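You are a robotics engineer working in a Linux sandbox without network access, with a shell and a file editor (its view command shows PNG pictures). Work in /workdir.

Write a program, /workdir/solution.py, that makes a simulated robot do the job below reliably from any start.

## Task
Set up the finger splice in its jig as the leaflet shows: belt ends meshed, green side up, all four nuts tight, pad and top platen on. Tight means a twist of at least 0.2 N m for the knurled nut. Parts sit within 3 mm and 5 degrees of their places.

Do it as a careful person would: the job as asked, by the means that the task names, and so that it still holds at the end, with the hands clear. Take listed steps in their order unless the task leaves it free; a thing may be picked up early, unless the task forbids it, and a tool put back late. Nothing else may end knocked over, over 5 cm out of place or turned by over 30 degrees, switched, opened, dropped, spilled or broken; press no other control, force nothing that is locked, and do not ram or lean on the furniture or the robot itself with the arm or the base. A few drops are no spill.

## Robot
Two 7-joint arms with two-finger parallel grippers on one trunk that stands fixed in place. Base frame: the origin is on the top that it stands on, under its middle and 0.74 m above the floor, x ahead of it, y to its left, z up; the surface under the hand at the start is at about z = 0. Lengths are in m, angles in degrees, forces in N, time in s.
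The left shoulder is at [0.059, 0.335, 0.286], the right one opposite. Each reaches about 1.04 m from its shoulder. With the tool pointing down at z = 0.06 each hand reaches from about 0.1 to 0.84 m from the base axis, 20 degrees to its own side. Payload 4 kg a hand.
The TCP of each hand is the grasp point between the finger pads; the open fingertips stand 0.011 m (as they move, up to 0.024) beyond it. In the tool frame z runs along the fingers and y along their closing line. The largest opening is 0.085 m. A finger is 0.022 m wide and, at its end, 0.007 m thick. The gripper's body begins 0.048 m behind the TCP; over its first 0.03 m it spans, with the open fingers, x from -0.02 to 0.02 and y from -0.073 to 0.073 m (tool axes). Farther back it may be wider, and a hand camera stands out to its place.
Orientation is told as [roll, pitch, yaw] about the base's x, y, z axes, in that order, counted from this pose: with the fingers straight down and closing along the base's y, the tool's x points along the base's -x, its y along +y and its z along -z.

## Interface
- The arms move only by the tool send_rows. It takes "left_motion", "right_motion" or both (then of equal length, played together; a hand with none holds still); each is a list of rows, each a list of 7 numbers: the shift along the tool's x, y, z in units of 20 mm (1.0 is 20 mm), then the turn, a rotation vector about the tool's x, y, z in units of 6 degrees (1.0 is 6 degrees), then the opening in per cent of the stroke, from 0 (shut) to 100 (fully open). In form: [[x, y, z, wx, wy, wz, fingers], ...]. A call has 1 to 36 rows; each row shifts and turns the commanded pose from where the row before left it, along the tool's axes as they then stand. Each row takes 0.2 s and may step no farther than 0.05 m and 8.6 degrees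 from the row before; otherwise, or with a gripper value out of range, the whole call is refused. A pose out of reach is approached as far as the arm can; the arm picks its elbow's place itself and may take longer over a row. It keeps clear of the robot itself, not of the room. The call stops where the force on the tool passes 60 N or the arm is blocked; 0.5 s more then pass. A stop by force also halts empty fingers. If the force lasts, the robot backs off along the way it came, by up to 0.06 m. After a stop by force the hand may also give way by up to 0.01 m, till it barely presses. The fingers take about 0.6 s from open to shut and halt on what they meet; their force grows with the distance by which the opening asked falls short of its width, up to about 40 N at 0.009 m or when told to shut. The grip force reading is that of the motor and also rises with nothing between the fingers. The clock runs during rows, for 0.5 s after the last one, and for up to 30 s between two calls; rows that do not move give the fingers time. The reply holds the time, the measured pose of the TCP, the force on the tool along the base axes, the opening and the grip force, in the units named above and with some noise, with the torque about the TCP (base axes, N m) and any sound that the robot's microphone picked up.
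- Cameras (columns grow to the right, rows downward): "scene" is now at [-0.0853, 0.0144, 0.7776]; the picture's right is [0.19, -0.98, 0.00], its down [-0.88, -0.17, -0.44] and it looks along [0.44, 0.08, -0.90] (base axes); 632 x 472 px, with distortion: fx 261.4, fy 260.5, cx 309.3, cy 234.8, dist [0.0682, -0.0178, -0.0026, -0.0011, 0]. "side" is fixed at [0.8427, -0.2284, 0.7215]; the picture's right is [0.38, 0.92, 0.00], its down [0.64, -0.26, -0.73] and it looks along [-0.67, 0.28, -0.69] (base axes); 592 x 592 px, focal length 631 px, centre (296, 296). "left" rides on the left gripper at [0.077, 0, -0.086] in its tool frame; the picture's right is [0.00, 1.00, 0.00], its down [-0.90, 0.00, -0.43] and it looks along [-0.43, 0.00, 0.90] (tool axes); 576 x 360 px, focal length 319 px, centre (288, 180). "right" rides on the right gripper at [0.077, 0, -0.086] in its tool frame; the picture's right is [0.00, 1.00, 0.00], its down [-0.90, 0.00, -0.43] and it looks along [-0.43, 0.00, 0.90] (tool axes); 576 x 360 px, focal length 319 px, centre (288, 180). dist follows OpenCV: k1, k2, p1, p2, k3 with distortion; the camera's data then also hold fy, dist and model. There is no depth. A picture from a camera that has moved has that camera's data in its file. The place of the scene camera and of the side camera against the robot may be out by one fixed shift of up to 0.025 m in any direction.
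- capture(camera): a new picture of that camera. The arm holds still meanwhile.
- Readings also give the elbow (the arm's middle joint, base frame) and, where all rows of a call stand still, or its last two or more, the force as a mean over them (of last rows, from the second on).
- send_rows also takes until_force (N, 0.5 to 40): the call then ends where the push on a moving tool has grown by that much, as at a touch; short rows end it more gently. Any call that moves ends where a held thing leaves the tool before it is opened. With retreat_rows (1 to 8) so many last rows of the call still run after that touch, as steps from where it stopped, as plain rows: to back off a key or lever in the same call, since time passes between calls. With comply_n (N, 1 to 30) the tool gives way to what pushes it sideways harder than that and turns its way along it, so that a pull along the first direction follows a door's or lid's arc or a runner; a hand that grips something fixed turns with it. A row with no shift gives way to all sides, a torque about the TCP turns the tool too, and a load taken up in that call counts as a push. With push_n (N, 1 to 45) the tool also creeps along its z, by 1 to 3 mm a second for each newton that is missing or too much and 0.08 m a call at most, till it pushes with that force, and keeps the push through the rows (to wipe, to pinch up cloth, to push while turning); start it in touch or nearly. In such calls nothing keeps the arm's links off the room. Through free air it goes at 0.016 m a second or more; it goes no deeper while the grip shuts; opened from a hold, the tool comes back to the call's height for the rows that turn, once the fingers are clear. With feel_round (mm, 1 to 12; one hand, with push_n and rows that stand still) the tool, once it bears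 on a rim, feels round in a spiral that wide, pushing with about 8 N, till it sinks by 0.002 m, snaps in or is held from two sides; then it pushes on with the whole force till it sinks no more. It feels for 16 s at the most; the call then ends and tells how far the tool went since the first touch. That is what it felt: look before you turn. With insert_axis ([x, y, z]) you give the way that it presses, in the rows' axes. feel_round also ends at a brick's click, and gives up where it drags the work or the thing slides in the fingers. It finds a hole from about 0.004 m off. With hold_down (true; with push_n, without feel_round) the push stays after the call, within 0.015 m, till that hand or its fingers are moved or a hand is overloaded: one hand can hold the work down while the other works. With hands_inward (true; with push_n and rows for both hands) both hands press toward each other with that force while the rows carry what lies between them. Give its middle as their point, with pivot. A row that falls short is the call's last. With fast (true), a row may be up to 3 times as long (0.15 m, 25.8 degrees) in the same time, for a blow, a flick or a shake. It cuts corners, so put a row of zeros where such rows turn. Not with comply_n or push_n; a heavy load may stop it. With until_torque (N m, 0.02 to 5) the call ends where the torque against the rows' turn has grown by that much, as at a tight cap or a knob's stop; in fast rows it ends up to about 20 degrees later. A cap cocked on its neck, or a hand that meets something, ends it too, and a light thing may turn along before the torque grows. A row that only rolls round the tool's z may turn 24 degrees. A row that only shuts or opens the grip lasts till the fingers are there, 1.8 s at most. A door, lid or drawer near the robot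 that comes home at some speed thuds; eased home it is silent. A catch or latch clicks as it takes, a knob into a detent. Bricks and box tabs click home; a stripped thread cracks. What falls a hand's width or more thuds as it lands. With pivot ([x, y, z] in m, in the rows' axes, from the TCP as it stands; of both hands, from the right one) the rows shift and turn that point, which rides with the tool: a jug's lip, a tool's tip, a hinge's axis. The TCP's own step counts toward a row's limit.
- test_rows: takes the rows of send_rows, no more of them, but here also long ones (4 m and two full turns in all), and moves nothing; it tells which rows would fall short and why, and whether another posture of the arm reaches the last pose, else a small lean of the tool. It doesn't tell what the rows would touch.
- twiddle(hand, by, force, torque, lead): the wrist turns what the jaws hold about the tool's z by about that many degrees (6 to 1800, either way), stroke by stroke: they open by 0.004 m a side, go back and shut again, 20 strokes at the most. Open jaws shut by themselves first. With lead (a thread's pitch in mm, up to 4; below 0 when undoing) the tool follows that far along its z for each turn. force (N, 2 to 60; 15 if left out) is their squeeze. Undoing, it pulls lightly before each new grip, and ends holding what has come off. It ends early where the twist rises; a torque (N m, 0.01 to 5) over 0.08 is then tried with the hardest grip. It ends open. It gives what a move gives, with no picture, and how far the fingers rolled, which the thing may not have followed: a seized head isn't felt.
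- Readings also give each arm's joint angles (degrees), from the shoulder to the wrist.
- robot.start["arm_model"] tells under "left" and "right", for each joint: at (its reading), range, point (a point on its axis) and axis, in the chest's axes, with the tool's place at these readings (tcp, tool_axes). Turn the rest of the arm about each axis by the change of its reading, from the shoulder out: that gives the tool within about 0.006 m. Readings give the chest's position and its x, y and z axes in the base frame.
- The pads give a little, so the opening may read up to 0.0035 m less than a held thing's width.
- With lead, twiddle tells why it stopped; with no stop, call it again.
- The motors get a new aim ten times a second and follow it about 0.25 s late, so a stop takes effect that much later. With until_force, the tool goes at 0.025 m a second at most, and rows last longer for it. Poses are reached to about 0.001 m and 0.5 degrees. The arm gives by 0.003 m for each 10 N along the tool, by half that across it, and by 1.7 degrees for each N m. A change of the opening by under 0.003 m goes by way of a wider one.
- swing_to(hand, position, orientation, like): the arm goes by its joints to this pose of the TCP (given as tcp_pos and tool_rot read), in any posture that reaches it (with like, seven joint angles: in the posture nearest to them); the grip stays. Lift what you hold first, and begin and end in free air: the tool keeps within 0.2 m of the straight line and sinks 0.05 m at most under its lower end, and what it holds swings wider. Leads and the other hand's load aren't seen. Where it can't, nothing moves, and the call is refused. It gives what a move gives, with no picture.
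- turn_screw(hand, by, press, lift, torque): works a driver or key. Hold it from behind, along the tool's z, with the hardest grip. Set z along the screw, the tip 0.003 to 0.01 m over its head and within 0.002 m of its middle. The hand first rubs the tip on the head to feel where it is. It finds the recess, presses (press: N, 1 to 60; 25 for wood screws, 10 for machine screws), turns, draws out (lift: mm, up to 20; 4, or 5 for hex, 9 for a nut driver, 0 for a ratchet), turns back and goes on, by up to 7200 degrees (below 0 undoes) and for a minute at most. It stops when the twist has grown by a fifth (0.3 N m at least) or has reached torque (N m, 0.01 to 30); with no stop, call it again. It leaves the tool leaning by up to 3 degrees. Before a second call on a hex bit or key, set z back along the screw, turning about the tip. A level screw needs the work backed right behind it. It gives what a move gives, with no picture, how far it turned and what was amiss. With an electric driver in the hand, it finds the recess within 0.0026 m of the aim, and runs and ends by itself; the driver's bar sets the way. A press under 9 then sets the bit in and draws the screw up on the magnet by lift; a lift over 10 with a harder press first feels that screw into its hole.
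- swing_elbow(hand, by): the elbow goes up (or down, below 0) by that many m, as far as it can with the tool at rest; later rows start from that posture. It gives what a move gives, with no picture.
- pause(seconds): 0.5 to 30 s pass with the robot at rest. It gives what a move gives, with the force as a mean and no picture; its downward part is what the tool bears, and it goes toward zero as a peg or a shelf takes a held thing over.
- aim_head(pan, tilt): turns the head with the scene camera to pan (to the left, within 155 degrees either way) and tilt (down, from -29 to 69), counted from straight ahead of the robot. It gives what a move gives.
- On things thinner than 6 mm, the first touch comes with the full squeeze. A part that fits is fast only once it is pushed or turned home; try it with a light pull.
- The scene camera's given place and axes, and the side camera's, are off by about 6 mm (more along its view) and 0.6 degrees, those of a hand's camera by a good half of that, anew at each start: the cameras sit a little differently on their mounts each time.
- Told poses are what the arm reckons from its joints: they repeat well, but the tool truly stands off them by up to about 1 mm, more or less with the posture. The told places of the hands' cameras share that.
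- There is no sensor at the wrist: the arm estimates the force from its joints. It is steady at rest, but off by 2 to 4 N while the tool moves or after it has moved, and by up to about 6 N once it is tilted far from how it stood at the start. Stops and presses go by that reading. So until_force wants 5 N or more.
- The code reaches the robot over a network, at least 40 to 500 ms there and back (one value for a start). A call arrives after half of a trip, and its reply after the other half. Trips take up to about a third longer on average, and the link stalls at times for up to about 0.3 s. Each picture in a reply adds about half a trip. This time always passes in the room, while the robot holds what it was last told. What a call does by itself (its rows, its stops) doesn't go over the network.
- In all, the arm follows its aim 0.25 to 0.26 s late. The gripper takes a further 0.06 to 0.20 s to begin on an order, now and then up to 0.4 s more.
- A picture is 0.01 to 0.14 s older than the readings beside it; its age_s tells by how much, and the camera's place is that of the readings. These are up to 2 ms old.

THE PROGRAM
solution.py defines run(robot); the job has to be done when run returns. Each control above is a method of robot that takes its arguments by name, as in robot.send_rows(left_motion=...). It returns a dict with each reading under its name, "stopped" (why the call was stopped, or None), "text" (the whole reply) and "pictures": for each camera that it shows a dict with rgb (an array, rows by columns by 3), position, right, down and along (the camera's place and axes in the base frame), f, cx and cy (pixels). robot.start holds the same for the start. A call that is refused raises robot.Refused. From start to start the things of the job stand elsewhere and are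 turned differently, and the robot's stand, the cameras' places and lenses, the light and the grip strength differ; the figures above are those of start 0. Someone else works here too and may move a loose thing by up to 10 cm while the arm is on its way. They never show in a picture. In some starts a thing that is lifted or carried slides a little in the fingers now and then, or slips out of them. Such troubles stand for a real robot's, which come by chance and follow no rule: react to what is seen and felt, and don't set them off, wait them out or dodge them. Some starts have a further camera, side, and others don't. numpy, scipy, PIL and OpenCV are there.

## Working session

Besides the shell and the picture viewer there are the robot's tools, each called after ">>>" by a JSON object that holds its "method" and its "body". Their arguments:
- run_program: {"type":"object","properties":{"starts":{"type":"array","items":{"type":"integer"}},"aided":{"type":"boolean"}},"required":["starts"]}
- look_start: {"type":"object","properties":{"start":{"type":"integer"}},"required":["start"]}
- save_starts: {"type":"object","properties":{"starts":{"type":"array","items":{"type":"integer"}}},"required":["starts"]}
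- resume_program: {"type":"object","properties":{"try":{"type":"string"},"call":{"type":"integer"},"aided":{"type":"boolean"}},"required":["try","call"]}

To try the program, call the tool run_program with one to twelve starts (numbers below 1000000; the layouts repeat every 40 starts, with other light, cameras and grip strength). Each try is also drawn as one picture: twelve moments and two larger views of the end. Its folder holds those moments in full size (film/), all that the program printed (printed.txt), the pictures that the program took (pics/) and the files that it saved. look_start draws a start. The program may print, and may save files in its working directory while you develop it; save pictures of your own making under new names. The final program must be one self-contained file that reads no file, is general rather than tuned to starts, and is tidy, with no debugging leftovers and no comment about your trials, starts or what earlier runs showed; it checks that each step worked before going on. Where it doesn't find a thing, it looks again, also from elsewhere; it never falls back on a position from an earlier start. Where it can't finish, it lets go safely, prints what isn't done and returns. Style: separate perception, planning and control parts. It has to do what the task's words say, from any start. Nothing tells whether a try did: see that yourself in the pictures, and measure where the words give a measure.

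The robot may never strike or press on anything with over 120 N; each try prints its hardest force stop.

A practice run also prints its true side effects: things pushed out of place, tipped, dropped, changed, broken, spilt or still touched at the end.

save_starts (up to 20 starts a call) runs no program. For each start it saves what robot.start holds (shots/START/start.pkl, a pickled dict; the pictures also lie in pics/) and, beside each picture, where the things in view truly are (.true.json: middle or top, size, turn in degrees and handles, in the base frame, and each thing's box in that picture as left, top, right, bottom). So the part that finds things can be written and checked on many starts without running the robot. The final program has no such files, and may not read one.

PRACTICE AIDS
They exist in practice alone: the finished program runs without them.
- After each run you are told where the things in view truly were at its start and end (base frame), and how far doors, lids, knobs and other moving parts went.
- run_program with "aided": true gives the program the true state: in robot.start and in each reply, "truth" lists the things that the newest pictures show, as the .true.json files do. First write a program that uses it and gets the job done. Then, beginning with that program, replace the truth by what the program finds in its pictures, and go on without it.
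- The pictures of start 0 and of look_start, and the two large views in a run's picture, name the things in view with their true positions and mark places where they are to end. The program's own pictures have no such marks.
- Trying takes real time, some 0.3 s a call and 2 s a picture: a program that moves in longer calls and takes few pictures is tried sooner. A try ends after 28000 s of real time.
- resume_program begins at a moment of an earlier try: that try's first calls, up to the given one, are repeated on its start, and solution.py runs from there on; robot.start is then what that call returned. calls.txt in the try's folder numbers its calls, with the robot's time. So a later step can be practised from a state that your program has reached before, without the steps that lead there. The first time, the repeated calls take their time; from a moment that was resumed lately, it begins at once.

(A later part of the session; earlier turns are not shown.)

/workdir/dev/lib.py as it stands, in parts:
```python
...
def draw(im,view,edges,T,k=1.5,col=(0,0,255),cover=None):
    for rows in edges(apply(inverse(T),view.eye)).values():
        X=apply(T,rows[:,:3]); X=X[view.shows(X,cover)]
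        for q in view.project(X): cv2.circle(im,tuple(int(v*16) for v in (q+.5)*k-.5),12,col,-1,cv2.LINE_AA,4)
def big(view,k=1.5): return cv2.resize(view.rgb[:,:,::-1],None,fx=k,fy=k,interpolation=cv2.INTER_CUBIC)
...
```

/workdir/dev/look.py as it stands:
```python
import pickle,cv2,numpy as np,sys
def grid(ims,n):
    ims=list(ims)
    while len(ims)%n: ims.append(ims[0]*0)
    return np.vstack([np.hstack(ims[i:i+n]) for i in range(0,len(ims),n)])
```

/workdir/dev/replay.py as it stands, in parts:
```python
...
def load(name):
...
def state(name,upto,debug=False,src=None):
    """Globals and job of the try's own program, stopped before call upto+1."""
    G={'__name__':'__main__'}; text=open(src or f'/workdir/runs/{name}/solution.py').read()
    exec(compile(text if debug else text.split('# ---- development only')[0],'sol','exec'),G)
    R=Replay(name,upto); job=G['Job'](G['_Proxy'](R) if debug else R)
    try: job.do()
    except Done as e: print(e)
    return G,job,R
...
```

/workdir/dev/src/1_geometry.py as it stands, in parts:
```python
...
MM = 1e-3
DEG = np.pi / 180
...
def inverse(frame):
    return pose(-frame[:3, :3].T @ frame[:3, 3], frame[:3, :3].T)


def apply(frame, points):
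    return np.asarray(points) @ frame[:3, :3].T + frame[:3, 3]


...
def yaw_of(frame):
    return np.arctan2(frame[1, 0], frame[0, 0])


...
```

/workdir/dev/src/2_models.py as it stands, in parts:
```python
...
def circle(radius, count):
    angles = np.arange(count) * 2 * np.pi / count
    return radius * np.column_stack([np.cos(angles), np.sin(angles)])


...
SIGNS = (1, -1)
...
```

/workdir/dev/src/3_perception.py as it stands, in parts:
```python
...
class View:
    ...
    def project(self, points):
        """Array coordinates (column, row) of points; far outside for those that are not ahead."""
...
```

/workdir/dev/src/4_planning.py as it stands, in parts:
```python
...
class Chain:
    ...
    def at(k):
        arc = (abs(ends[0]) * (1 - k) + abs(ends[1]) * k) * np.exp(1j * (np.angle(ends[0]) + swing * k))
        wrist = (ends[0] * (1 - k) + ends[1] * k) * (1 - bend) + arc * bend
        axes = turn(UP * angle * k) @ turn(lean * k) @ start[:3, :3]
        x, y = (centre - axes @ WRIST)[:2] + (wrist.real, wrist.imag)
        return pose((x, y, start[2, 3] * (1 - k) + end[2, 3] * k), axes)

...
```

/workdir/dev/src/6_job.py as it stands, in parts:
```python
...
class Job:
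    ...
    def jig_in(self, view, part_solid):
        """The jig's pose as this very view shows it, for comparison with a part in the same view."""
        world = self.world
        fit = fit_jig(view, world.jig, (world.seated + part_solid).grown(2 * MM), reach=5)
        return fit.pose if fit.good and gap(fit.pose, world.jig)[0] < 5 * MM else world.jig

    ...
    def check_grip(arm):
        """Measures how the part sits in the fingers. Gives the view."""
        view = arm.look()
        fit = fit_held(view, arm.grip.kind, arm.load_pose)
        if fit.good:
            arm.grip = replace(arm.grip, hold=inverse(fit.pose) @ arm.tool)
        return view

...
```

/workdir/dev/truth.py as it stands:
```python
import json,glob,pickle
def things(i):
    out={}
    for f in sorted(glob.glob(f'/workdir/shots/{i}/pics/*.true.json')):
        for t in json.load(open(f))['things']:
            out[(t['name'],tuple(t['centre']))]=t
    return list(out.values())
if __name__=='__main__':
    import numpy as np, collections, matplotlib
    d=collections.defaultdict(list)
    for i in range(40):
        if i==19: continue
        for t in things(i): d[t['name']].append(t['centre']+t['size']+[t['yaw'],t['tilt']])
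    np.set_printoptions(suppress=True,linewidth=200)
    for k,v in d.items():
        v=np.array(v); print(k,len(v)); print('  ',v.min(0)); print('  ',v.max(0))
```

>>> {"method": "run_program", "body": {"starts": [0,1]}}

```text
start 0: the program ran to its end; ended at 2667 s after 2370 calls; force stops 0; side effects: none; picture: runs/011_start0/film.png
truly, at the start (base frame, m): lower platen middle [0.129, 0.029, 0.005], turned 143.0 degrees; fingered belt end middle [0.218, 0.27, 0.017], turned -90.0 degrees; fingered belt end middle [0.292, 0.27, 0.017], turned -90.0 degrees; clamp bar middle [0.428, 0.304, 0.005], turned 67.0 degrees; clamp bar middle [0.123, -0.117, 0.005], turned 59.0 degrees; silicone pad middle [0.34, -0.33, 0.015], turned -90.0 degrees; top platen middle [0.384, -0.166, 0.019], turned 1.0 degrees; knurled nut middle [0.335, 0.396, 0.008], turned -53.0 degrees; knurled nut middle [0.388, 0.179, 0.008], turned 118.0 degrees; knurled nut middle [0.412, -0.067, 0.008], turned -42.0 degrees; knurled nut middle [0.352, -0.251, 0.008], turned 149.0 degrees; leaflet middle [0.557, -0.091, 0.133], turned -93.0 degrees; green belting coil middle [0.585, 0.5, 0.02], turned -60.0 degrees
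truly, at the end (base frame, m): lower platen middle [0.27, -0.02, 0.015], turned 90.0 degrees; fingered belt end middle [0.27, -0.079, 0.023], turned 90.0 degrees; fingered belt end middle [0.27, 0.041, 0.022], turned -90.0 degrees; clamp bar middle [0.27, 0.057, 0.03], turned 90.0 degrees; clamp bar middle [0.271, -0.099, 0.03], turned 90.0 degrees; silicone pad middle [0.34, -0.33, 0.015], turned -90.0 degrees; top platen middle [0.384, -0.166, 0.019], turned 1.0 degrees; knurled nut middle [0.272, -0.231, 0.008], turned -108.0 degrees; knurled nut middle [0.305, 0.058, 0.043], turned -113.0 degrees; knurled nut middle [0.235, -0.098, 0.043], turned 179.0 degrees; knurled nut middle [0.235, 0.058, 0.043], turned -101.0 degrees
-1.8  0.2  0.3 -0.1  0.1 -0.9] 0.96 74
2310  2487   fit_held = [ 0.   0.  -0.  -0.  -0.1  0. ] 0.89 34
2310  2487   fit_jig = [-1.8  0.2  0.4 -0.2  0.1 -0.9] 0.97 75
2314  2490   fit_held = [ 0.   0.  -0.  -0.  -0.1  0. ] 0.89 34
2314  2490   fit_jig = [-1.7  0.2  0.1 -0.1  0.1 -0.9] 0.97 76
2318  2493   fit_held = [ 0.   0.  -0.  -0.  -0.1  0. ] 0.89 34
2318  2493   fit_jig = [-1.7  0.4  0.1 -0.1  0.1 -0.9] 0.97 75
2322  2499   feel = True [-0.8 -0.   2.8]
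2324  2508   feel = True [ 0.1  0.  -6. ]
2324  2508   start_nut = True [-1.7 -0.3  3. ]
2326  2510  fit_jig = [-1.9 -0.2  0.6 -0.2 -0.  -1. ] 0.98 57
2326  2510  best_fit = [-0.   0.   1.7  0.  -0.  -0. ] 0.77 34
2326  2510  nut_on = 3.73
2329  2573    > twiddle ['fingers rolled: 810.0', 'strokes: 6']
2329  2573  twiddle = None 1044 [234.8 -97.5  66.4]
2330  2573  fit_jig = [-1.6  0.   0.  -0.1  0.1 -0.9] 0.99 85
2330  2573  best_fit = [ 0.   0.  -0.3 -0.  -0.   0. ] 0.86 38
2330  2573  nut_on = 1.66
2334  2607    > twiddle ['fingers rolled: 308.0', 'strokes: 3']
2334  2607  twiddle = None 308 [235.1 -97.9  66.1]
2335  2607  fit_jig = [-1.7  0.2  1.  -0.1 -0.1 -0.9] 1.0 27
2335  2607  best_fit = [-0.   0.  -1.4 -0.  -0.   0. ] 0.86 38
2335  2607  nut_on = 0.63
2339  2611  fill ===== nut real 3960
2340  2613     > swing_elbow ['left hand out of reach, approached as far as the arm can: row 1']
2341  2613   plan_now = left seat [342.  399.7   0.    0.    0.    0. ] lean 0 play 0.007 at [ 0.  0. 29.] legs 1 [ 55.  37. -20. 100.  16.  46. 149.]
2343  2621   note = 0.17 [('nut', 333, 394, 0)]
2344  2621   plan_now = left seat [333.9 394.6  -0.    0.    0.    0. ] lean 0 play 0.007 at [ 0.  0. 29.] legs 1 [ 26.  25.  54. 133. -36.  37.  25.]
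2347  2627   feel = False [0.2 0.2 0.3]
2348  2627   best_fit = [-0.2  0.2  0.   0.  -0.  -0. ] 0.91 40
2353  2632   shut = True 0.0252
2354  2634   feel = False [ 0.  -0.5 -0.5]
2356  2635   fit_held = [-0.2  1.9 -0.   0.  -0.5 -0. ] 0.95 36
Trying again: the wrist has no room to start the nut.
2358  2640   feel = False [ 0.7 -0.7 -0.1]
2361  2644   fit_held = [ 0.4  0.   0.   0.  -0.4 -0. ] 0.97 35
2366  2654  feel = False [-0.8  0.  -0.1]
2367  2655    > swing_elbow ['left hand out of reach, approached as far as the arm can: row 1']
2369  2660  swing_to_parked left [ 70. -38.  98.  80.  38.  93. -32.]
Stopped, as the nut slipped out of the left hand. Not done: nut not in place, pad not in place, top platen not in place, nut not tight.
2370  2667  END real 4024 cpu 130

start 1: the program ran to its end; ended at 2127 s after 2275 calls; force stops 0; side effects: none; picture: runs/011_start1/film.png
truly, at the start (base frame, m): lower platen middle [0.181, -0.332, 0.005], turned -27.0 degrees; fingered belt end middle [0.268, 0.22, 0.017], turned -90.0 degrees; fingered belt end middle [0.342, 0.22, 0.017], turned -90.0 degrees; clamp bar middle [0.46, -0.006, 0.005], turned -53.0 degrees; clamp bar middle [0.353, -0.468, 0.005], turned 111.0 degrees; silicone pad middle [0.392, -0.384, 0.015], turned -88.0 degrees; top platen middle [0.439, -0.258, 0.019], turned -133.0 degrees; knurled nut middle [0.178, 0.131, 0.008], turned 140.0 degrees; knurled nut middle [0.464, 0.087, 0.008], turned 44.0 degrees; knurled nut middle [0.226, -0.109, 0.008], turned -50.0 degrees; knurled nut middle [0.28, -0.27, 0.008], turned 97.0 degrees; leaflet middle [0.636, -0.11, 0.133], turned -96.0 degrees
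truly, at the end (base frame, m): lower platen middle [0.319, -0.07, 0.015], turned -91.0 degrees; fingered belt end middle [0.32, -0.13, 0.025], turned 90.0 degrees; fingered belt end middle [0.32, -0.009, 0.023], turned -91.0 degrees; clamp bar middle [0.201, -0.042, 0.005], turned -90.0 degrees; clamp bar middle [0.353, -0.468, 0.005], turned 111.0 degrees; silicone pad middle [0.392, -0.384, 0.015], turned -88.0 degrees; top platen middle [0.439, -0.258, 0.019], turned -133.0 degrees; knurled nut middle [0.178, 0.131, 0.008], turned 140.0 degrees; knurled nut middle [0.464, 0.087, 0.008], turned 44.0 degrees; knurled nut middle [0.226, -0.109, 0.008], turned -50.0 degrees; knurled nut middle [0.28, -0.27, 0.008], turned 97.0 degrees
3  0. ] 1.0 83
2202  2056   fit_jig = [ 1.4 -1.8 -0.3  0.1 -0.1 -0.1] 1.0 56
2206  2059   fit_held = [-0.3  0.  -0.3  0.   0.2  0. ] 1.0 83
2206  2059   fit_jig = [ 1.2 -2.1 -0.4  0.1 -0.1 -0.1] 1.0 57
2210  2062   fit_held = [-0.1 -0.  -0.1  0.   0.1  0. ] 1.0 83
2210  2062   fit_jig = [ 1.3 -2.  -0.3  0.1 -0.1 -0.1] 0.98 57
2214  2067   feel = True [ 0.3 -0.  17.3]
2214  2067   lower = False [ 0.3 -0.  14.8]
2216  2068   fit_held = [ 0.4 -0.   0.5 -0.  -0.2 -0. ] 1.0 83
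2216  2068   fit_jig = [ 1.4 -2.1 -0.1  0.1 -0.1 -0.1] 1.0 56
2220  2071   fit_held = [ 0.   0.   0.1 -0.  -0.   0. ] 1.0 83
2220  2071   fit_jig = [ 1.3 -1.9 -0.1  0.2 -0.1 -0.2] 1.0 56
2224  2074   fit_held = [ 0.3  0.   0.5  0.  -0.3  0. ] 1.0 82
2224  2074   fit_jig = [ 1.5 -2.  -0.1  0.2 -0.1 -0.2] 0.98 56
2228  2077   fit_held = [-0.1 -0.  -0.2 -0.   0.1 -0. ] 0.99 81
2228  2077   fit_jig = [ 1.5 -2.1 -0.2  0.2 -0.1 -0.2] 0.98 57
2232  2080   fit_held = [-0.1  0.  -0.2 -0.   0.2  0. ] 0.99 82
2232  2080   fit_jig = [ 1.2 -1.9 -0.1  0.2 -0.1 -0.2] 1.0 56
2236  2085   feel = True [ 0.2 -0.4 18. ]
2236  2085   lower = False [ 0.2 -0.4 15.5]
2238  2086   fit_held = [ 0.  -0.   0.   0.  -0.1 -0. ] 1.0 83
2238  2086   fit_jig = [ 1.3 -2.  -0.2  0.1 -0.1 -0.1] 1.0 56
2242  2089   fit_held = [-0.3  0.  -0.4  0.   0.3  0. ] 1.0 83
2242  2089   fit_jig = [ 1.4 -2.  -0.3  0.2 -0.1 -0.1] 1.0 56
2246  2092   fit_held = [-0.1 -0.  -0.1 -0.   0.1  0. ] 1.0 83
2246  2092   fit_jig = [ 1.4 -2.  -0.2  0.1 -0.1 -0.1] 0.98 56
2250  2095   fit_held = [-0.  0. -0. -0.  0. -0.] 1.0 83
2250  2095   fit_jig = [ 1.4 -1.9 -0.1  0.1 -0.1 -0.1] 0.98 57
2254  2098   fit_held = [ 0.4 -0.   0.5  0.  -0.3 -0. ] 1.0 83
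2254  2098   fit_jig = [ 1.4 -1.9 -0.3  0.1 -0.1 -0.1] 0.98 57
2258  2103   feel = True [ 0.3 -0.  18.1]
2258  2103   lower = False [ 0.3 -0.  15.6]
Trying again: the clamp bar did not go into its place.
2260  2105   feel = False [-0.2  0.   0.2]
2263  2108   fit_held = [-0.2 -0.  -0.3  0.   0.3 -0. ] 1.0 83
2267  2114   feel = False [0.1 0.5 0.2]
2268  2116   feel = True [0.5 0.2 3.1]
2271  2118   note = 0.2 [('nut', 282, -270, 0), ('clamp', 202, -40, 0), ('nut', 227, -107, 0), ('nut', 179, 133, 0)]
2273  2121  feel = False [ 0.  -0.1 -0.1]
Stopped, as the clamp bar could not be put in its place. Not done: clamp bar not in place, clamp bar not in place, nut not in place, nut not in place, nut not in place, nut not in place, pad not in place, top platen not in place.
2275  2126  END real 3445 cpu 135
```

```bash
cd /workdir/runs; ls 011_start0 011_start1; wc -l 011_start*/printed.txt; grep -n -E "=====|Trying|DEV|Stopped|sits|lower =|start_nut|twiddle =|nut_on" 011_start0/printed.txt | cut -c1-130 | head -150
```

```text
011_start0:
calls.txt
film
film.png
pics
printed.txt
rec.pkl
solution.py

011_start1:
calls.txt
film
film.png
pics
printed.txt
rec.pkl
solution.py
  1281 011_start0/printed.txt
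  1199 011_start1/printed.txt
  2480 total
16: 36    66  fill ===== lower platen real 91
24:Trying again: the lower platen slipped out of the right hand.
42: 88   135   lower = True [ 0.   0.  -0.1]
45: 91   138   sits = True
46: 91   138  fill ===== belt end real 201
61:122   178   lower = True [-0.4 -0.4  1.1]
64:125   180   sits = True
65:125   180  fill ===== belt end real 265
81:156   218   lower = False [-0.1  0.1  6. ]
85:162   224   lower = False [0.4 0.6 5.9]
93:176   236   lower = False [ 0.5 -0.1  2.8]
103:194   252   lower = False [-0.1 -0.3  6.4]
113:212   267   lower = False [ 0.1 -0.3  5.8]
123:231   284   lower = True [0.  1.9 1.1]
126:234   286   sits = True
127:234   286  fill ===== clamp bar real 449
150:281   341   lower = False [ 0.7 -1.  15.6]
162:303   359   lower = False [ 0.1 -0.1 15.6]
174:325   378   lower = False [ 0.2 -0.6 15.7]
186:347   397   lower = False [-0.   0.8 15.6]
198:369   415   lower = False [ 0.6 -0.7 15.7]
210:391   434   lower = False [ 0.3  0.7 15.5]
211:Trying again: the clamp bar did not go into its place.
238:446   495   lower = False [ 0.6 -0.7 15.5]
250:468   514   lower = False [-0.  -0.3 15.4]
262:490   532   lower = False [-0.1  1.  15.3]
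274:511   550   lower = False [ 0.2  0.2 15.5]
286:533   568   lower = False [-0.2 -0.1 15.7]
298:555   587   lower = False [-0.4 -0.3 15.5]
299:Trying again: the clamp bar did not go into its place.
326:612   650   lower = False [-0.7  0.1 15.4]
338:633   668   lower = False [ 0.5 -0.7 15.5]
350:655   686   lower = False [ 0.6 -0.1 15.7]
362:677   705   lower = False [ 0.3 -0.4 15.8]
374:699   724   lower = False [-0.3 -0.8 15.4]
386:721   742   lower = False [ 0.1  0.4 15.3]
387:Trying again: the clamp bar did not go into its place.
414:778   804   lower = False [ 0.   0.2 15.5]
426:800   823   lower = False [ 1.   0.3 15.3]
438:822   841   lower = False [-0.6  0.3 15.8]
450:844   860   lower = False [-0.  -0.4 15.6]
462:866   879   lower = False [ 0.1 -0.2 15.3]
474:888   898   lower = False [ 0.1  0.6 15.4]
475:Trying again: the clamp bar did not go into its place.
501:944   959   lower = False [-0.3 -0.1 15.6]
513:966   978   lower = False [-0.6 -1.1 15.6]
525:988   996   lower = False [-0.2  0.  15.5]
537:1010  1015   lower = False [ 0.  -0.5 15.7]
549:1032  1033   lower = False [-0.7  0.1 15.7]
561:1054  1052   lower = False [ 0.4 -0.1 15.7]
562:Trying again: the clamp bar did not go into its place.
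588:1108  1112   lower = False [ 0.3 -0.1 15.3]
600:1130  1130   lower = False [-0.3 -0.  15.7]
612:1152  1149   lower = False [ 0.6 -0.  15.3]
624:1174  1168   lower = False [ 0.4 -0.1 15.3]
636:1196  1186   lower = False [ 0.  -0.  15.5]
648:1218  1205   lower = False [-0.   0.3 15.4]
649:Trying again: the clamp bar did not go into its place.
675:1273  1266   lower = False [ 0.3  0.3 15.5]
687:1295  1285   lower = False [-0.2 -0.1 15.6]
699:1317  1303   lower = False [ 0.1 -0.2 15.5]
711:1339  1322   lower = False [ 0.2 -0.2 15.5]
723:1361  1340   lower = False [ 0.1 -0.2 15.6]
735:1383  1359   lower = False [ 0.8 -0.1 15.4]
736:Trying again: the clamp bar did not go into its place.
762:1439  1421   lower = False [ 0.9 -0.4 15.5]
774:1461  1439   lower = False [ 0.5 -0.3 15.5]
786:1483  1458   lower = False [ 0.4  0.2 15.7]
798:1505  1476   lower = False [ 0.1  0.1 15.5]
810:1527  1495   lower = False [-0.1 -0.8 15.7]
822:1549  1514   lower = False [ 0.1 -0.2 15.8]
823:Trying again: the clamp bar did not go into its place.
849:1604  1573   lower = False [ 0.1 -0.3 15.7]
861:1626  1591   lower = False [ 0.8 -0.8 15.7]
873:1648  1610   lower = False [ 0.3 -0.9 15.6]
885:1670  1628   lower = False [-0.3  0.9 15.6]
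897:1692  1646   lower = False [ 0.6 -0.4 15.5]
909:1714  1665   lower = False [ 0.5 -0.5 15.5]
910:Trying again: the clamp bar did not go into its place.
936:1771  1727   lower = False [ 0.3  0.2 15.6]
948:1793  1745   lower = False [ 0.3 -0.3 15.5]
960:1814  1764   lower = True [-0.2  1.1  0.2]
963:1817  1767   sits = True
964:1817  1767  fill ===== clamp bar real 2911
985:1859  1809   lower = False [ 0.8 -0.3 15.5]
997:1881  1828   lower = False [ 0.4 -0.3 15.5]
1009:1903  1846   lower = False [ 0.4 -0.3 15.5]
1021:1925  1865   lower = False [-0.1 -0.6 15.8]
1033:1947  1883   lower = False [-0.6 -0.1 15.6]
1045:1969  1902   lower = False [ 0.1 -0.1 15.5]
1046:Trying again: the clamp bar did not go into its place.
1072:2026  1964   lower = False [-0.2  0.1 16.1]
1084:2048  1983   lower = False [ 0.1 -0.4 15.6]
1096:2070  2003   lower = True [1.2 0.7 0.6]
1099:2073  2006   sits = True
1100:2073  2006  fill ===== nut real 3266
1122:2120  2064   start_nut = True [0.1 1.5 2.4]
1125:2122  2066  nut_on = 3.81
1127:2126  2130  twiddle = None 1044 [234.4  57.5  65.2]
1130:2127  2130  nut_on = 1.53
1132:2131  2163  twiddle = None 262 [235.3  58.2  64.5]
1135:2132  2163  nut_on = 0.94
1136:2136  2167  fill ===== nut real 3424
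1143:Trying again: the nut is not between the fingers.
1153:Trying again: the nut slipped out of the left hand.
1173:2206  2251   start_nut = False [-0.4 -0.2  5.9]
1186:2230  2279   start_nut = True [-0.9 -0.7  3.1]
1189:2232  2280  nut_on = 3.76
1191:2236  2345  twiddle = None 1800 [305.2  58.4  66.3]
1194:2237  2345  nut_on = 1.68
1196:2241  2388  twiddle = 0.34 1800 [304.6  58.2  65.4]
1199:2242  2388  nut_on = 0.45
1202:2246  2396  nut_on = 0.71
1206:2251  2402  nut_on = 0.79
1208:2255  2420  twiddle = 0.34 1800 [235.4  58.   65.3]
1211:2256  2420  nut_on = 0.46
1214:2260  2423  nut_on = 0.49
1218:2265  2428  nut_on = 0.33
1220:2269  2443  twiddle = 0.34 1800 [305.1  58.   64.8]
1223:2270  2443  nut_on = 0.38
1224:2271  2444  fill ===== nut real 3751
1250:2324  2508   start_nut = True [-1.7 -0.3  3. ]
1253:2326  2510  nut_on = 3.73
1255:2329  2573  twiddle = None 1044 [234.8 -97.5  66.4]
1258:2330  2573  nut_on = 1.66
1260:2334  2607  twiddle = None 308 [235.1 -97.9  66.1]
1263:2335  2607  nut_on = 0.63
1264:2339  2611  fill ===== nut real 3960
1274:Trying again: the wrist has no room to start the nut.
1280:Stopped, as the nut slipped out of the left hand. Not done: nut not in place, pad not in place, top platen not in place, nut 
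```

```bash
cd /workdir/runs; sed -n 14,165p 011_start0/printed.txt | cut -c1-170
```

```text
 36    66  note = 0.6 [('lower', 131, 30, 0, 12), ('belt ', 296, 272, 14, 14), ('belt ', 222, 275, 14, 13), ('clamp', 123, -115, 0, 12), ('clamp', 435, 307, 0, 15), ('nut
 36    66  get_bearings = shift [ 4.5 -1.8  0. ] leaflet [465.3 -87.5   0.    0.    0.   -3. ]
 36    66  fill ===== lower platen real 91
 37    66   plan_now = right seat [131.4  30.3   0.    0.    0.   52. ] lean 0 play 0.007 at [12.  0. 22.] legs 1 [ 57.  26.   2. 117.  -2.  37. -97.]
 39    74   note = 0.17 [('clamp', 123, -115, 0, 12), ('lower', 129, 28, 0), ('nut', 97, -92, 0)]
 40    74   plan_now = right seat [129.1  28.7   0.    0.   -0.   54.1] lean 0 play 0.007 at [12.  0. 22.] legs 1 [ 61.  30. -23. 116.  19.  37. -44.]
 45    83   feel = False [ 0.7  0.1 -1. ]
 46    83   best_fit = [-0.2 -0.1  0.1 -0.   0.   0. ] 1.0 132
 51    89   shut = True 0.0559
 52    91     > send_rows ['stopped in row 4 (right hand): the held thing left the tool; the commanded pose is now the measured one']
Trying again: the lower platen slipped out of the right hand.
 54    96   feel = False [-0.4 -0.9 -0.1]
 55    96   note = 0.2 [('belt ', 222, 275, 14, 13), ('clamp', 123, -115, 0, 12), ('nut', 97, -92, 0), ('lower', 119, 36, 0)]
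 56    98     > swing_elbow ['right hand out of reach, approached as far as the arm can: row 1']
 57    98   plan_now = right seat [119.5  36.8   0.    0.    0.   54.6] lean 0 play 0.007 at [12.  0. 22.] legs 1 [ 69.  27. -12. 117.   9.  37. -33.]
 59    99   note = 0.17 [('clamp', 123, -115, 0, 12), ('lower', 119, 36, 0), ('nut', 98, -92, 0, 6)]
 60    99   plan_now = right seat [119.3  36.8   0.    0.   -0.   54.7] lean 0 play 0.007 at [12.  0. 22.] legs 1 [ 71.  29. -12. 115.  10.  36. -35.]
 65   108   feel = False [ 0.2 -0.8 -0.9]
 66   108   best_fit = [-0.2  0.3  0.1  0.   0.  -0. ] 1.0 132
 71   114   shut = True 0.0559
 72   115   feel = False [-0.1 -0.2 -0.3]
 74   117   fit_held = [-0.2 -0.2 -0.1  0.2  0.   0.1] 0.99 109
 76   119   fit_held = [ 0.1  0.   0.   0.1  0.  -0. ] 0.98 108
 76   119   fit_jig = [-0.1 -0.2 -0.1 -0.3  0.   0. ] 1.0 181
 80   124   feel = False [ 0.2 -0.5 -0.2]
 84   127   fit_held = [-0.1  0.  -0.1  0.   0.1  0. ] 1.0 110
 84   127   fit_jig = [-0.1 -0.1  0.1 -0.2  0.   0. ] 1.0 128
 88   135   feel = False [0.  0.  2.4]
 88   135   lower = True [ 0.   0.  -0.1]
 91   138   fit_jig = [-0.1  0.   0.1 -0.3  0.   0. ] 1.0 181
 91   138   best_fit = [ 0.2 -0.5 -0.2  0.  -0.  -0.1] 0.99 88
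 91   138   sits = True
 91   138  fill ===== belt end real 201
 92   138   plan_now = right seat [296.8 272.9  14.    0.    0.  -90. ] lean 0 play 0.007 at [22.  0. 23.] legs 1 [ 57.  28.   3. 116.  -2.  35. -51.]
 94   142   note = 0.17 [('nut', 394, 182, 0, 14), ('nut', 341, 399, 0, 15), ('belt ', 291, 270, 14), ('belt ', 217, 269, 14), ('clamp', 430, 306, -3)]
 95   142   plan_now = right seat [291.6 270.3  14.    0.    0.  -89.4] lean 0 play 0.007 at [22.  0. 23.] legs 1 [ 60.  56. -19.  59.  17.  68.  13.]
100   153   feel = False [ 0.5  0.4 -0.1]
101   153   best_fit = [ 0.2  0.   0.1  0.  -0.  -0. ] 0.95 115
106   158   shut = True 0.0401
107   160   feel = False [-0.1 -0.4 -0.9]
109   161   fit_held = [-0.2  0.1  0.2  0.  -0.2  0.1] 0.97 96
111   164   fit_held = [ 0.2 -0.   0.   0.   0.3  0. ] 0.96 96
111   164   fit_jig = [-0.2 -0.5 -0.2 -0.1 -0.   0. ] 0.99 107
114   169   feel = False [0.6 0.7 0. ]
118   172   fit_held = [-0.1 -0.   0.2 -0.1 -0.2  0. ] 1.0 99
118   172   fit_jig = [-0.2 -0.5 -0.1 -0.1 -0.   0. ] 1.0 107
122   178   feel = True [-0.4 -0.4  3.6]
122   178   lower = True [-0.4 -0.4  1.1]
125   180   fit_jig = [ 0.1 -0.6 -0.  -0.2  0.1 -0. ] 1.0 179
125   180   best_fit = [ 0.9 -0.3  0.2  0.  -0.  -0.4] 0.98 121
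125   180   sits = True
125   180  fill ===== belt end real 265
126   182     > swing_elbow ['right hand out of reach, approached as far as the arm can: row 1']
127   182   plan_now = right seat [217.3 269.4  14.    0.    0.1 -89.4] lean 0 play 0.007 at [22.  0. 23.] legs 1 [ 53.  31.  -9. 111.   8.  38.  24.]
129   184   note = 0.17 [('nut', 341, 399, 0, 15), ('belt ', 217, 270, 14), ('nut', 380, 184, 0, 3)]
130   184   plan_now = right seat [217.5 270.4  14.    0.   -0.  -89.4] lean 0 play 0.007 at [22.  0. 23.] legs 1 [70. 51. -9. 68.  8. 62. 11.]
133   190   feel = False [-0.4  0.3 -0.2]
134   190   best_fit = [ 0.5  0.2  0.1  0.  -0.  -0. ] 0.98 119
139   196   shut = True 0.0403
140   198   feel = False [ 0.8 -1.  -0.8]
142   199   fit_held = [-1.2  0.3 -0.1  0.   0.3 -0.2] 0.98 97
144   205   fit_held = [ 0.1 -0.   0.2  0.1  0.1  0.1] 0.97 96
144   205   fit_jig = [ 0.1  0.4 -0.1 -0.2 -0.1 -0. ] 0.99 115
148   210   feel = False [ 0.2  0.4 -0.1]
152   213   fit_held = [-0.  -0.   0.1 -0.  -0.1  0.1] 0.9 88
152   213   fit_jig = [-0.2  0.3 -0.3 -0.2  0.1  0. ] 1.0 108
156   218   feel = True [-0.1  0.1  8.5]
156   218   lower = False [-0.1  0.1  6. ]
158   219   fit_held = [-0. -0. -0. -0. -0.  0.] 0.91 89
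158   219   fit_jig = [ 0.4  0.7 -0.1 -0.2  0.   0. ] 1.0 108
162   224   feel = True [0.4 0.6 8.4]
162   224   lower = False [0.4 0.6 5.9]
164   225   fit_held = [-0.1 -0.2  0.8 -0.   0.7  0.2] 0.86 84
164   225   fit_jig = [ 0.1  0.6  0.  -0.2  0.1  0. ] 1.0 108
168   228   fit_held = [-0.1 -0.2  0.7 -0.   0.8  0.2] 0.8 78
168   228   fit_jig = [ 0.3  0.5 -0.1 -0.2  0.   0. ] 1.0 108
172   231   fit_held = [-0.1  0.  -0.1 -0.  -0.1  0. ] 0.82 80
172   231   fit_jig = [ 0.1  0.6 -0.1 -0.2  0.   0. ] 1.0 108
176   236   feel = True [ 0.5 -0.1  5.3]
176   236   lower = False [ 0.5 -0.1  2.8]
178   237   fit_held = [-0.1  0.  -0.1 -0.   0.   0. ] 0.86 83
178   237   fit_jig = [ 0.2  0.6 -0.2 -0.2  0.   0. ] 1.0 108
182   240   fit_held = [ 0.   0.2 -1.  -0.1 -1.  -0.2] 0.92 89
182   240   fit_jig = [ 0.1  0.6 -0.1 -0.2  0.1  0. ] 1.0 107
186   244   fit_held = [ 0.1  0.  -0.2 -0.  -0.1 -0. ] 0.89 87
186   244   fit_jig = [ 0.1  0.6 -0.1 -0.2  0.1  0. ] 1.0 106
190   247   fit_held = [-0.2  0.   0.2 -0.  -0.   0. ] 0.92 89
190   247   fit_jig = [ 0.3  0.6  0.1 -0.2  0.1  0. ] 1.0 107
194   252   feel = True [-0.1 -0.3  8.9]
194   252   lower = False [-0.1 -0.3  6.4]
196   252   fit_held = [-0.2  0.1  0.7 -0.   0.6 -0.1] 0.88 85
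196   252   fit_jig = [ 0.3  0.6  0.1 -0.2  0.1  0. ] 1.0 107
200   256   fit_held = [ 0.3 -0.3 -0.4 -0.  -0.2  0.3] 0.93 90
200   256   fit_jig = [ 0.4  0.8 -0.1 -0.2  0.1  0. ] 1.0 106
204   259   fit_held = [-0.1 -0.1  0.5 -0.   0.6  0.1] 0.85 82
204   259   fit_jig = [ 0.1  0.5  0.  -0.2  0.1 -0. ] 1.0 107
208   262   fit_held = [ 0.1  0.1 -0.4 -0.  -0.2 -0. ] 0.86 83
208   262   fit_jig = [ 0.1  0.7  0.  -0.2  0.1  0. ] 1.0 107
212   267   feel = True [ 0.1 -0.3  8.3]
212   267   lower = False [ 0.1 -0.3  5.8]
214   268   fit_held = [ 0.   0.1 -0.3 -0.  -0.3 -0. ] 0.9 87
214   268   fit_jig = [ 0.2  0.3 -0.2 -0.2  0.1  0. ] 1.0 107
218   271   fit_held = [-0.2  0.2  0.3  0.   0.2 -0.2] 0.85 82
218   271   fit_jig = [ 0.1  0.5 -0.3 -0.1  0.1  0. ] 1.0 108
222   274   fit_held = [ 0.  -0.  -0.1 -0.  -0.   0. ] 0.86 83
222   274   fit_jig = [ 0.1  0.5 -0.1 -0.1  0.1  0. ] 1.0 108
226   278   fit_held = [ 0.3 -0.2 -0.6 -0.  -0.4  0.1] 0.91 90
226   278   fit_jig = [ 0.2  0.4 -0.1 -0.2  0.  -0. ] 1.0 107
230   283   feel = True [-0.2  0.3  3.9]
231   284   lower = True [0.  1.9 1.1]
234   286   fit_jig = [ 0.3  0.6 -0.2 -0.2 -0.   0. ] 1.0 161
234   286   best_fit = [ 0.5 -0.3  0.2  0.   0.  -0.2] 0.88 106
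234   286   sits = True
234   286  fill ===== clamp bar real 449
235   288     > swing_elbow ['right hand out of reach, approached as far as the arm can: row 1']
236   290     > swing_elbow ['right hand out of reach, approached as far as the arm can: row 1']
239   296   plan_now = left seat [430.7 306.2  -3.8   5.4  -2.5 157.1] lean 0 play 0.007 at [ 0.  0. 27.] legs 1 [-29.  25.  58.  80. -21.  86.  20.]
241   299   note = 0.17 [('nut', 341, 399, 0, 15), ('clamp', 427, 302, 0), ('nut', 386, 177, 0)]
242   299   plan_now = left seat [427.5 302.7  -0.    0.   -0.  156.3] lean 0 play 0.007 at [ 0.  0. 27.] legs 1 [ 29.  27.  27. 121. -11.  32.  27.]
246   307   feel = False [-0.1  0.4  0.1]
247   307   best_fit = [ 0.1  0.1 -0.   0.  -0.  -0. ] 0.99 115
252   313   shut = True 0.0199
253   314   feel = False [0.2 0.7 0.1]
255   315   fit_held = [ 0.3 -1.6  0.4  0.  -0.6 -0.2] 0.98 84
257   318   fit_held = [-0.2 -0.   0.4 -0.   0.3 -0.1] 1.0 87
257   318   fit_jig = [-1.5  0.8  0.1 -0.1  0.2 -1. ] 0.99 83
261   323   feel = False [ 0.3 -0.3 -0.1]
265   326   fit_held = [ 0.1  0.  -0.2 -0.  -0.1  0. ] 0.99 86
265   326   fit_jig = [-1.6  0.7  0.2 -0.   0.1 -0.8] 0.98 55
269   329   fit_held = [ 0.   0.  -0.1 -0.  -0.   0. ] 1.0 87
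269   329   fit_jig = [-1.8  0.9  0.2 -0.1  0.1 -0.8] 0.98 58
273   332   fit_held = [ 0.1 -0.  -0.1  0.  -0.   0. ] 1.0 87
273   332   fit_jig = [-1.7  0.9  0.2 -0.1  0.1 -0.9] 0.98 58
277   336   fit_held = [-0.   0.   0.1 -0.   0.   0. ] 1.0 87
277   336   fit_jig = [-1.7  0.8  0.2 -0.1  0.1 -0.9] 0.99 70
281   341   feel = True [ 0.7 -1.  18.1]
281   341   lower = False [ 0.7 -1.  15.6]
283   341   fit_held = [-0.   0.   0.1 -0.  -0.3 -0. ] 1.0 87
283   341   fit_jig = [-1.5  0.8  0.3 -0.1  0.1 -0.8] 0.98 58
287   345   fit_held = [ 0.   0.  -0.1 -0.  -0.1  0. ] 0.99 86
287   345   fit_jig = [-1.6  0.9  0.2 -0.1  0.1 -0.8] 0.98 57
291   348   fit_held = [-0. -0.  0.  0.  0. -0.] 0.99 86
291   348   fit_jig = [-1.4  0.8  0.1 -0.1  0.1 -0.9] 0.99 71
295   351   fit_held = [ 0. -0.  0.  0.  0. -0.] 1.0 87
295   351   fit_jig = [-1.6  1.1  0.1 -0.2  0.1 -0.9] 0.98 58
299   354   fit_held = [ 0. -0. -0. -0.  0.  0.] 1.0 87
299   354   fit_jig = [-1.5  0.8  0.2 -0.1  0.1 -0.9] 0.99 70
303   359   feel = True [ 0.1 -0.1 18.1]
303   359   lower = False [ 0.1 -0.1 15.6]
305   360   fit_held = [-0.   0.   0.   0.  -0.1 -0. ] 1.0 87
305   360   fit_jig = [-1.6  0.8  0.2 -0.1  0.1 -0.9] 0.98 58
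309   363   fit_held = [ 0.   0.  -0.1  0.  -0.1  0. ] 1.0 87
```

```bash
cd /workdir/dev; cat > t_bar.py <<'E'
from lib import *
import replay
name=sys.argv[1]; out=[]
for n in map(int,sys.argv[2:]):
    G,job,R=replay.state(name,n-1)
    arm=[a for a in job.arms if a.grip][0]; R.upto=10**9; R.n=n-1
    view=job.check_grip(arm); jig=job.jig_in(view,arm.grip.load.at(arm.tool))
    kind=arm.grip.kind; T=arm.load_pose
    print(n,'part in jig',(inverse(jig)@T)[:3,3]*1000,yaw_of(inverse(jig)@T)/DEG)
    k=3; im=big(view,k); draw(im,view,G['part_edges'](kind),T,k,(0,0,255)); draw(im,view,G['jig_edges'],jig,k,(0,200,0))
    for s in SIGNS:
      for t in SIGNS:
        for z,r in((41,2),(40,3),(20,3)):
            X=apply(jig,np.column_stack([circle(r*MM,16)+(78*MM*s,35*MM*t),np.full(16,z*MM)]))
            for q in view.project(X): cv2.circle(im,tuple(int(v*16) for v in (q+.5)*k-.5),12,(255,0,0),-1,cv2.LINE_AA,4)
    out.append(im)
cv2.imwrite('/tmp/a.png',np.vstack(out))
E
time python3 t_bar.py 011_start0 299
```

```text
Trying again: the lower platen slipped out of the right hand.
replay ends at 299: capture
299 part in jig [74.85  1.14 44.27] 89.9635951699194
real	0m36.439s
user	0m21.870s
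sys	0m0.363s
```

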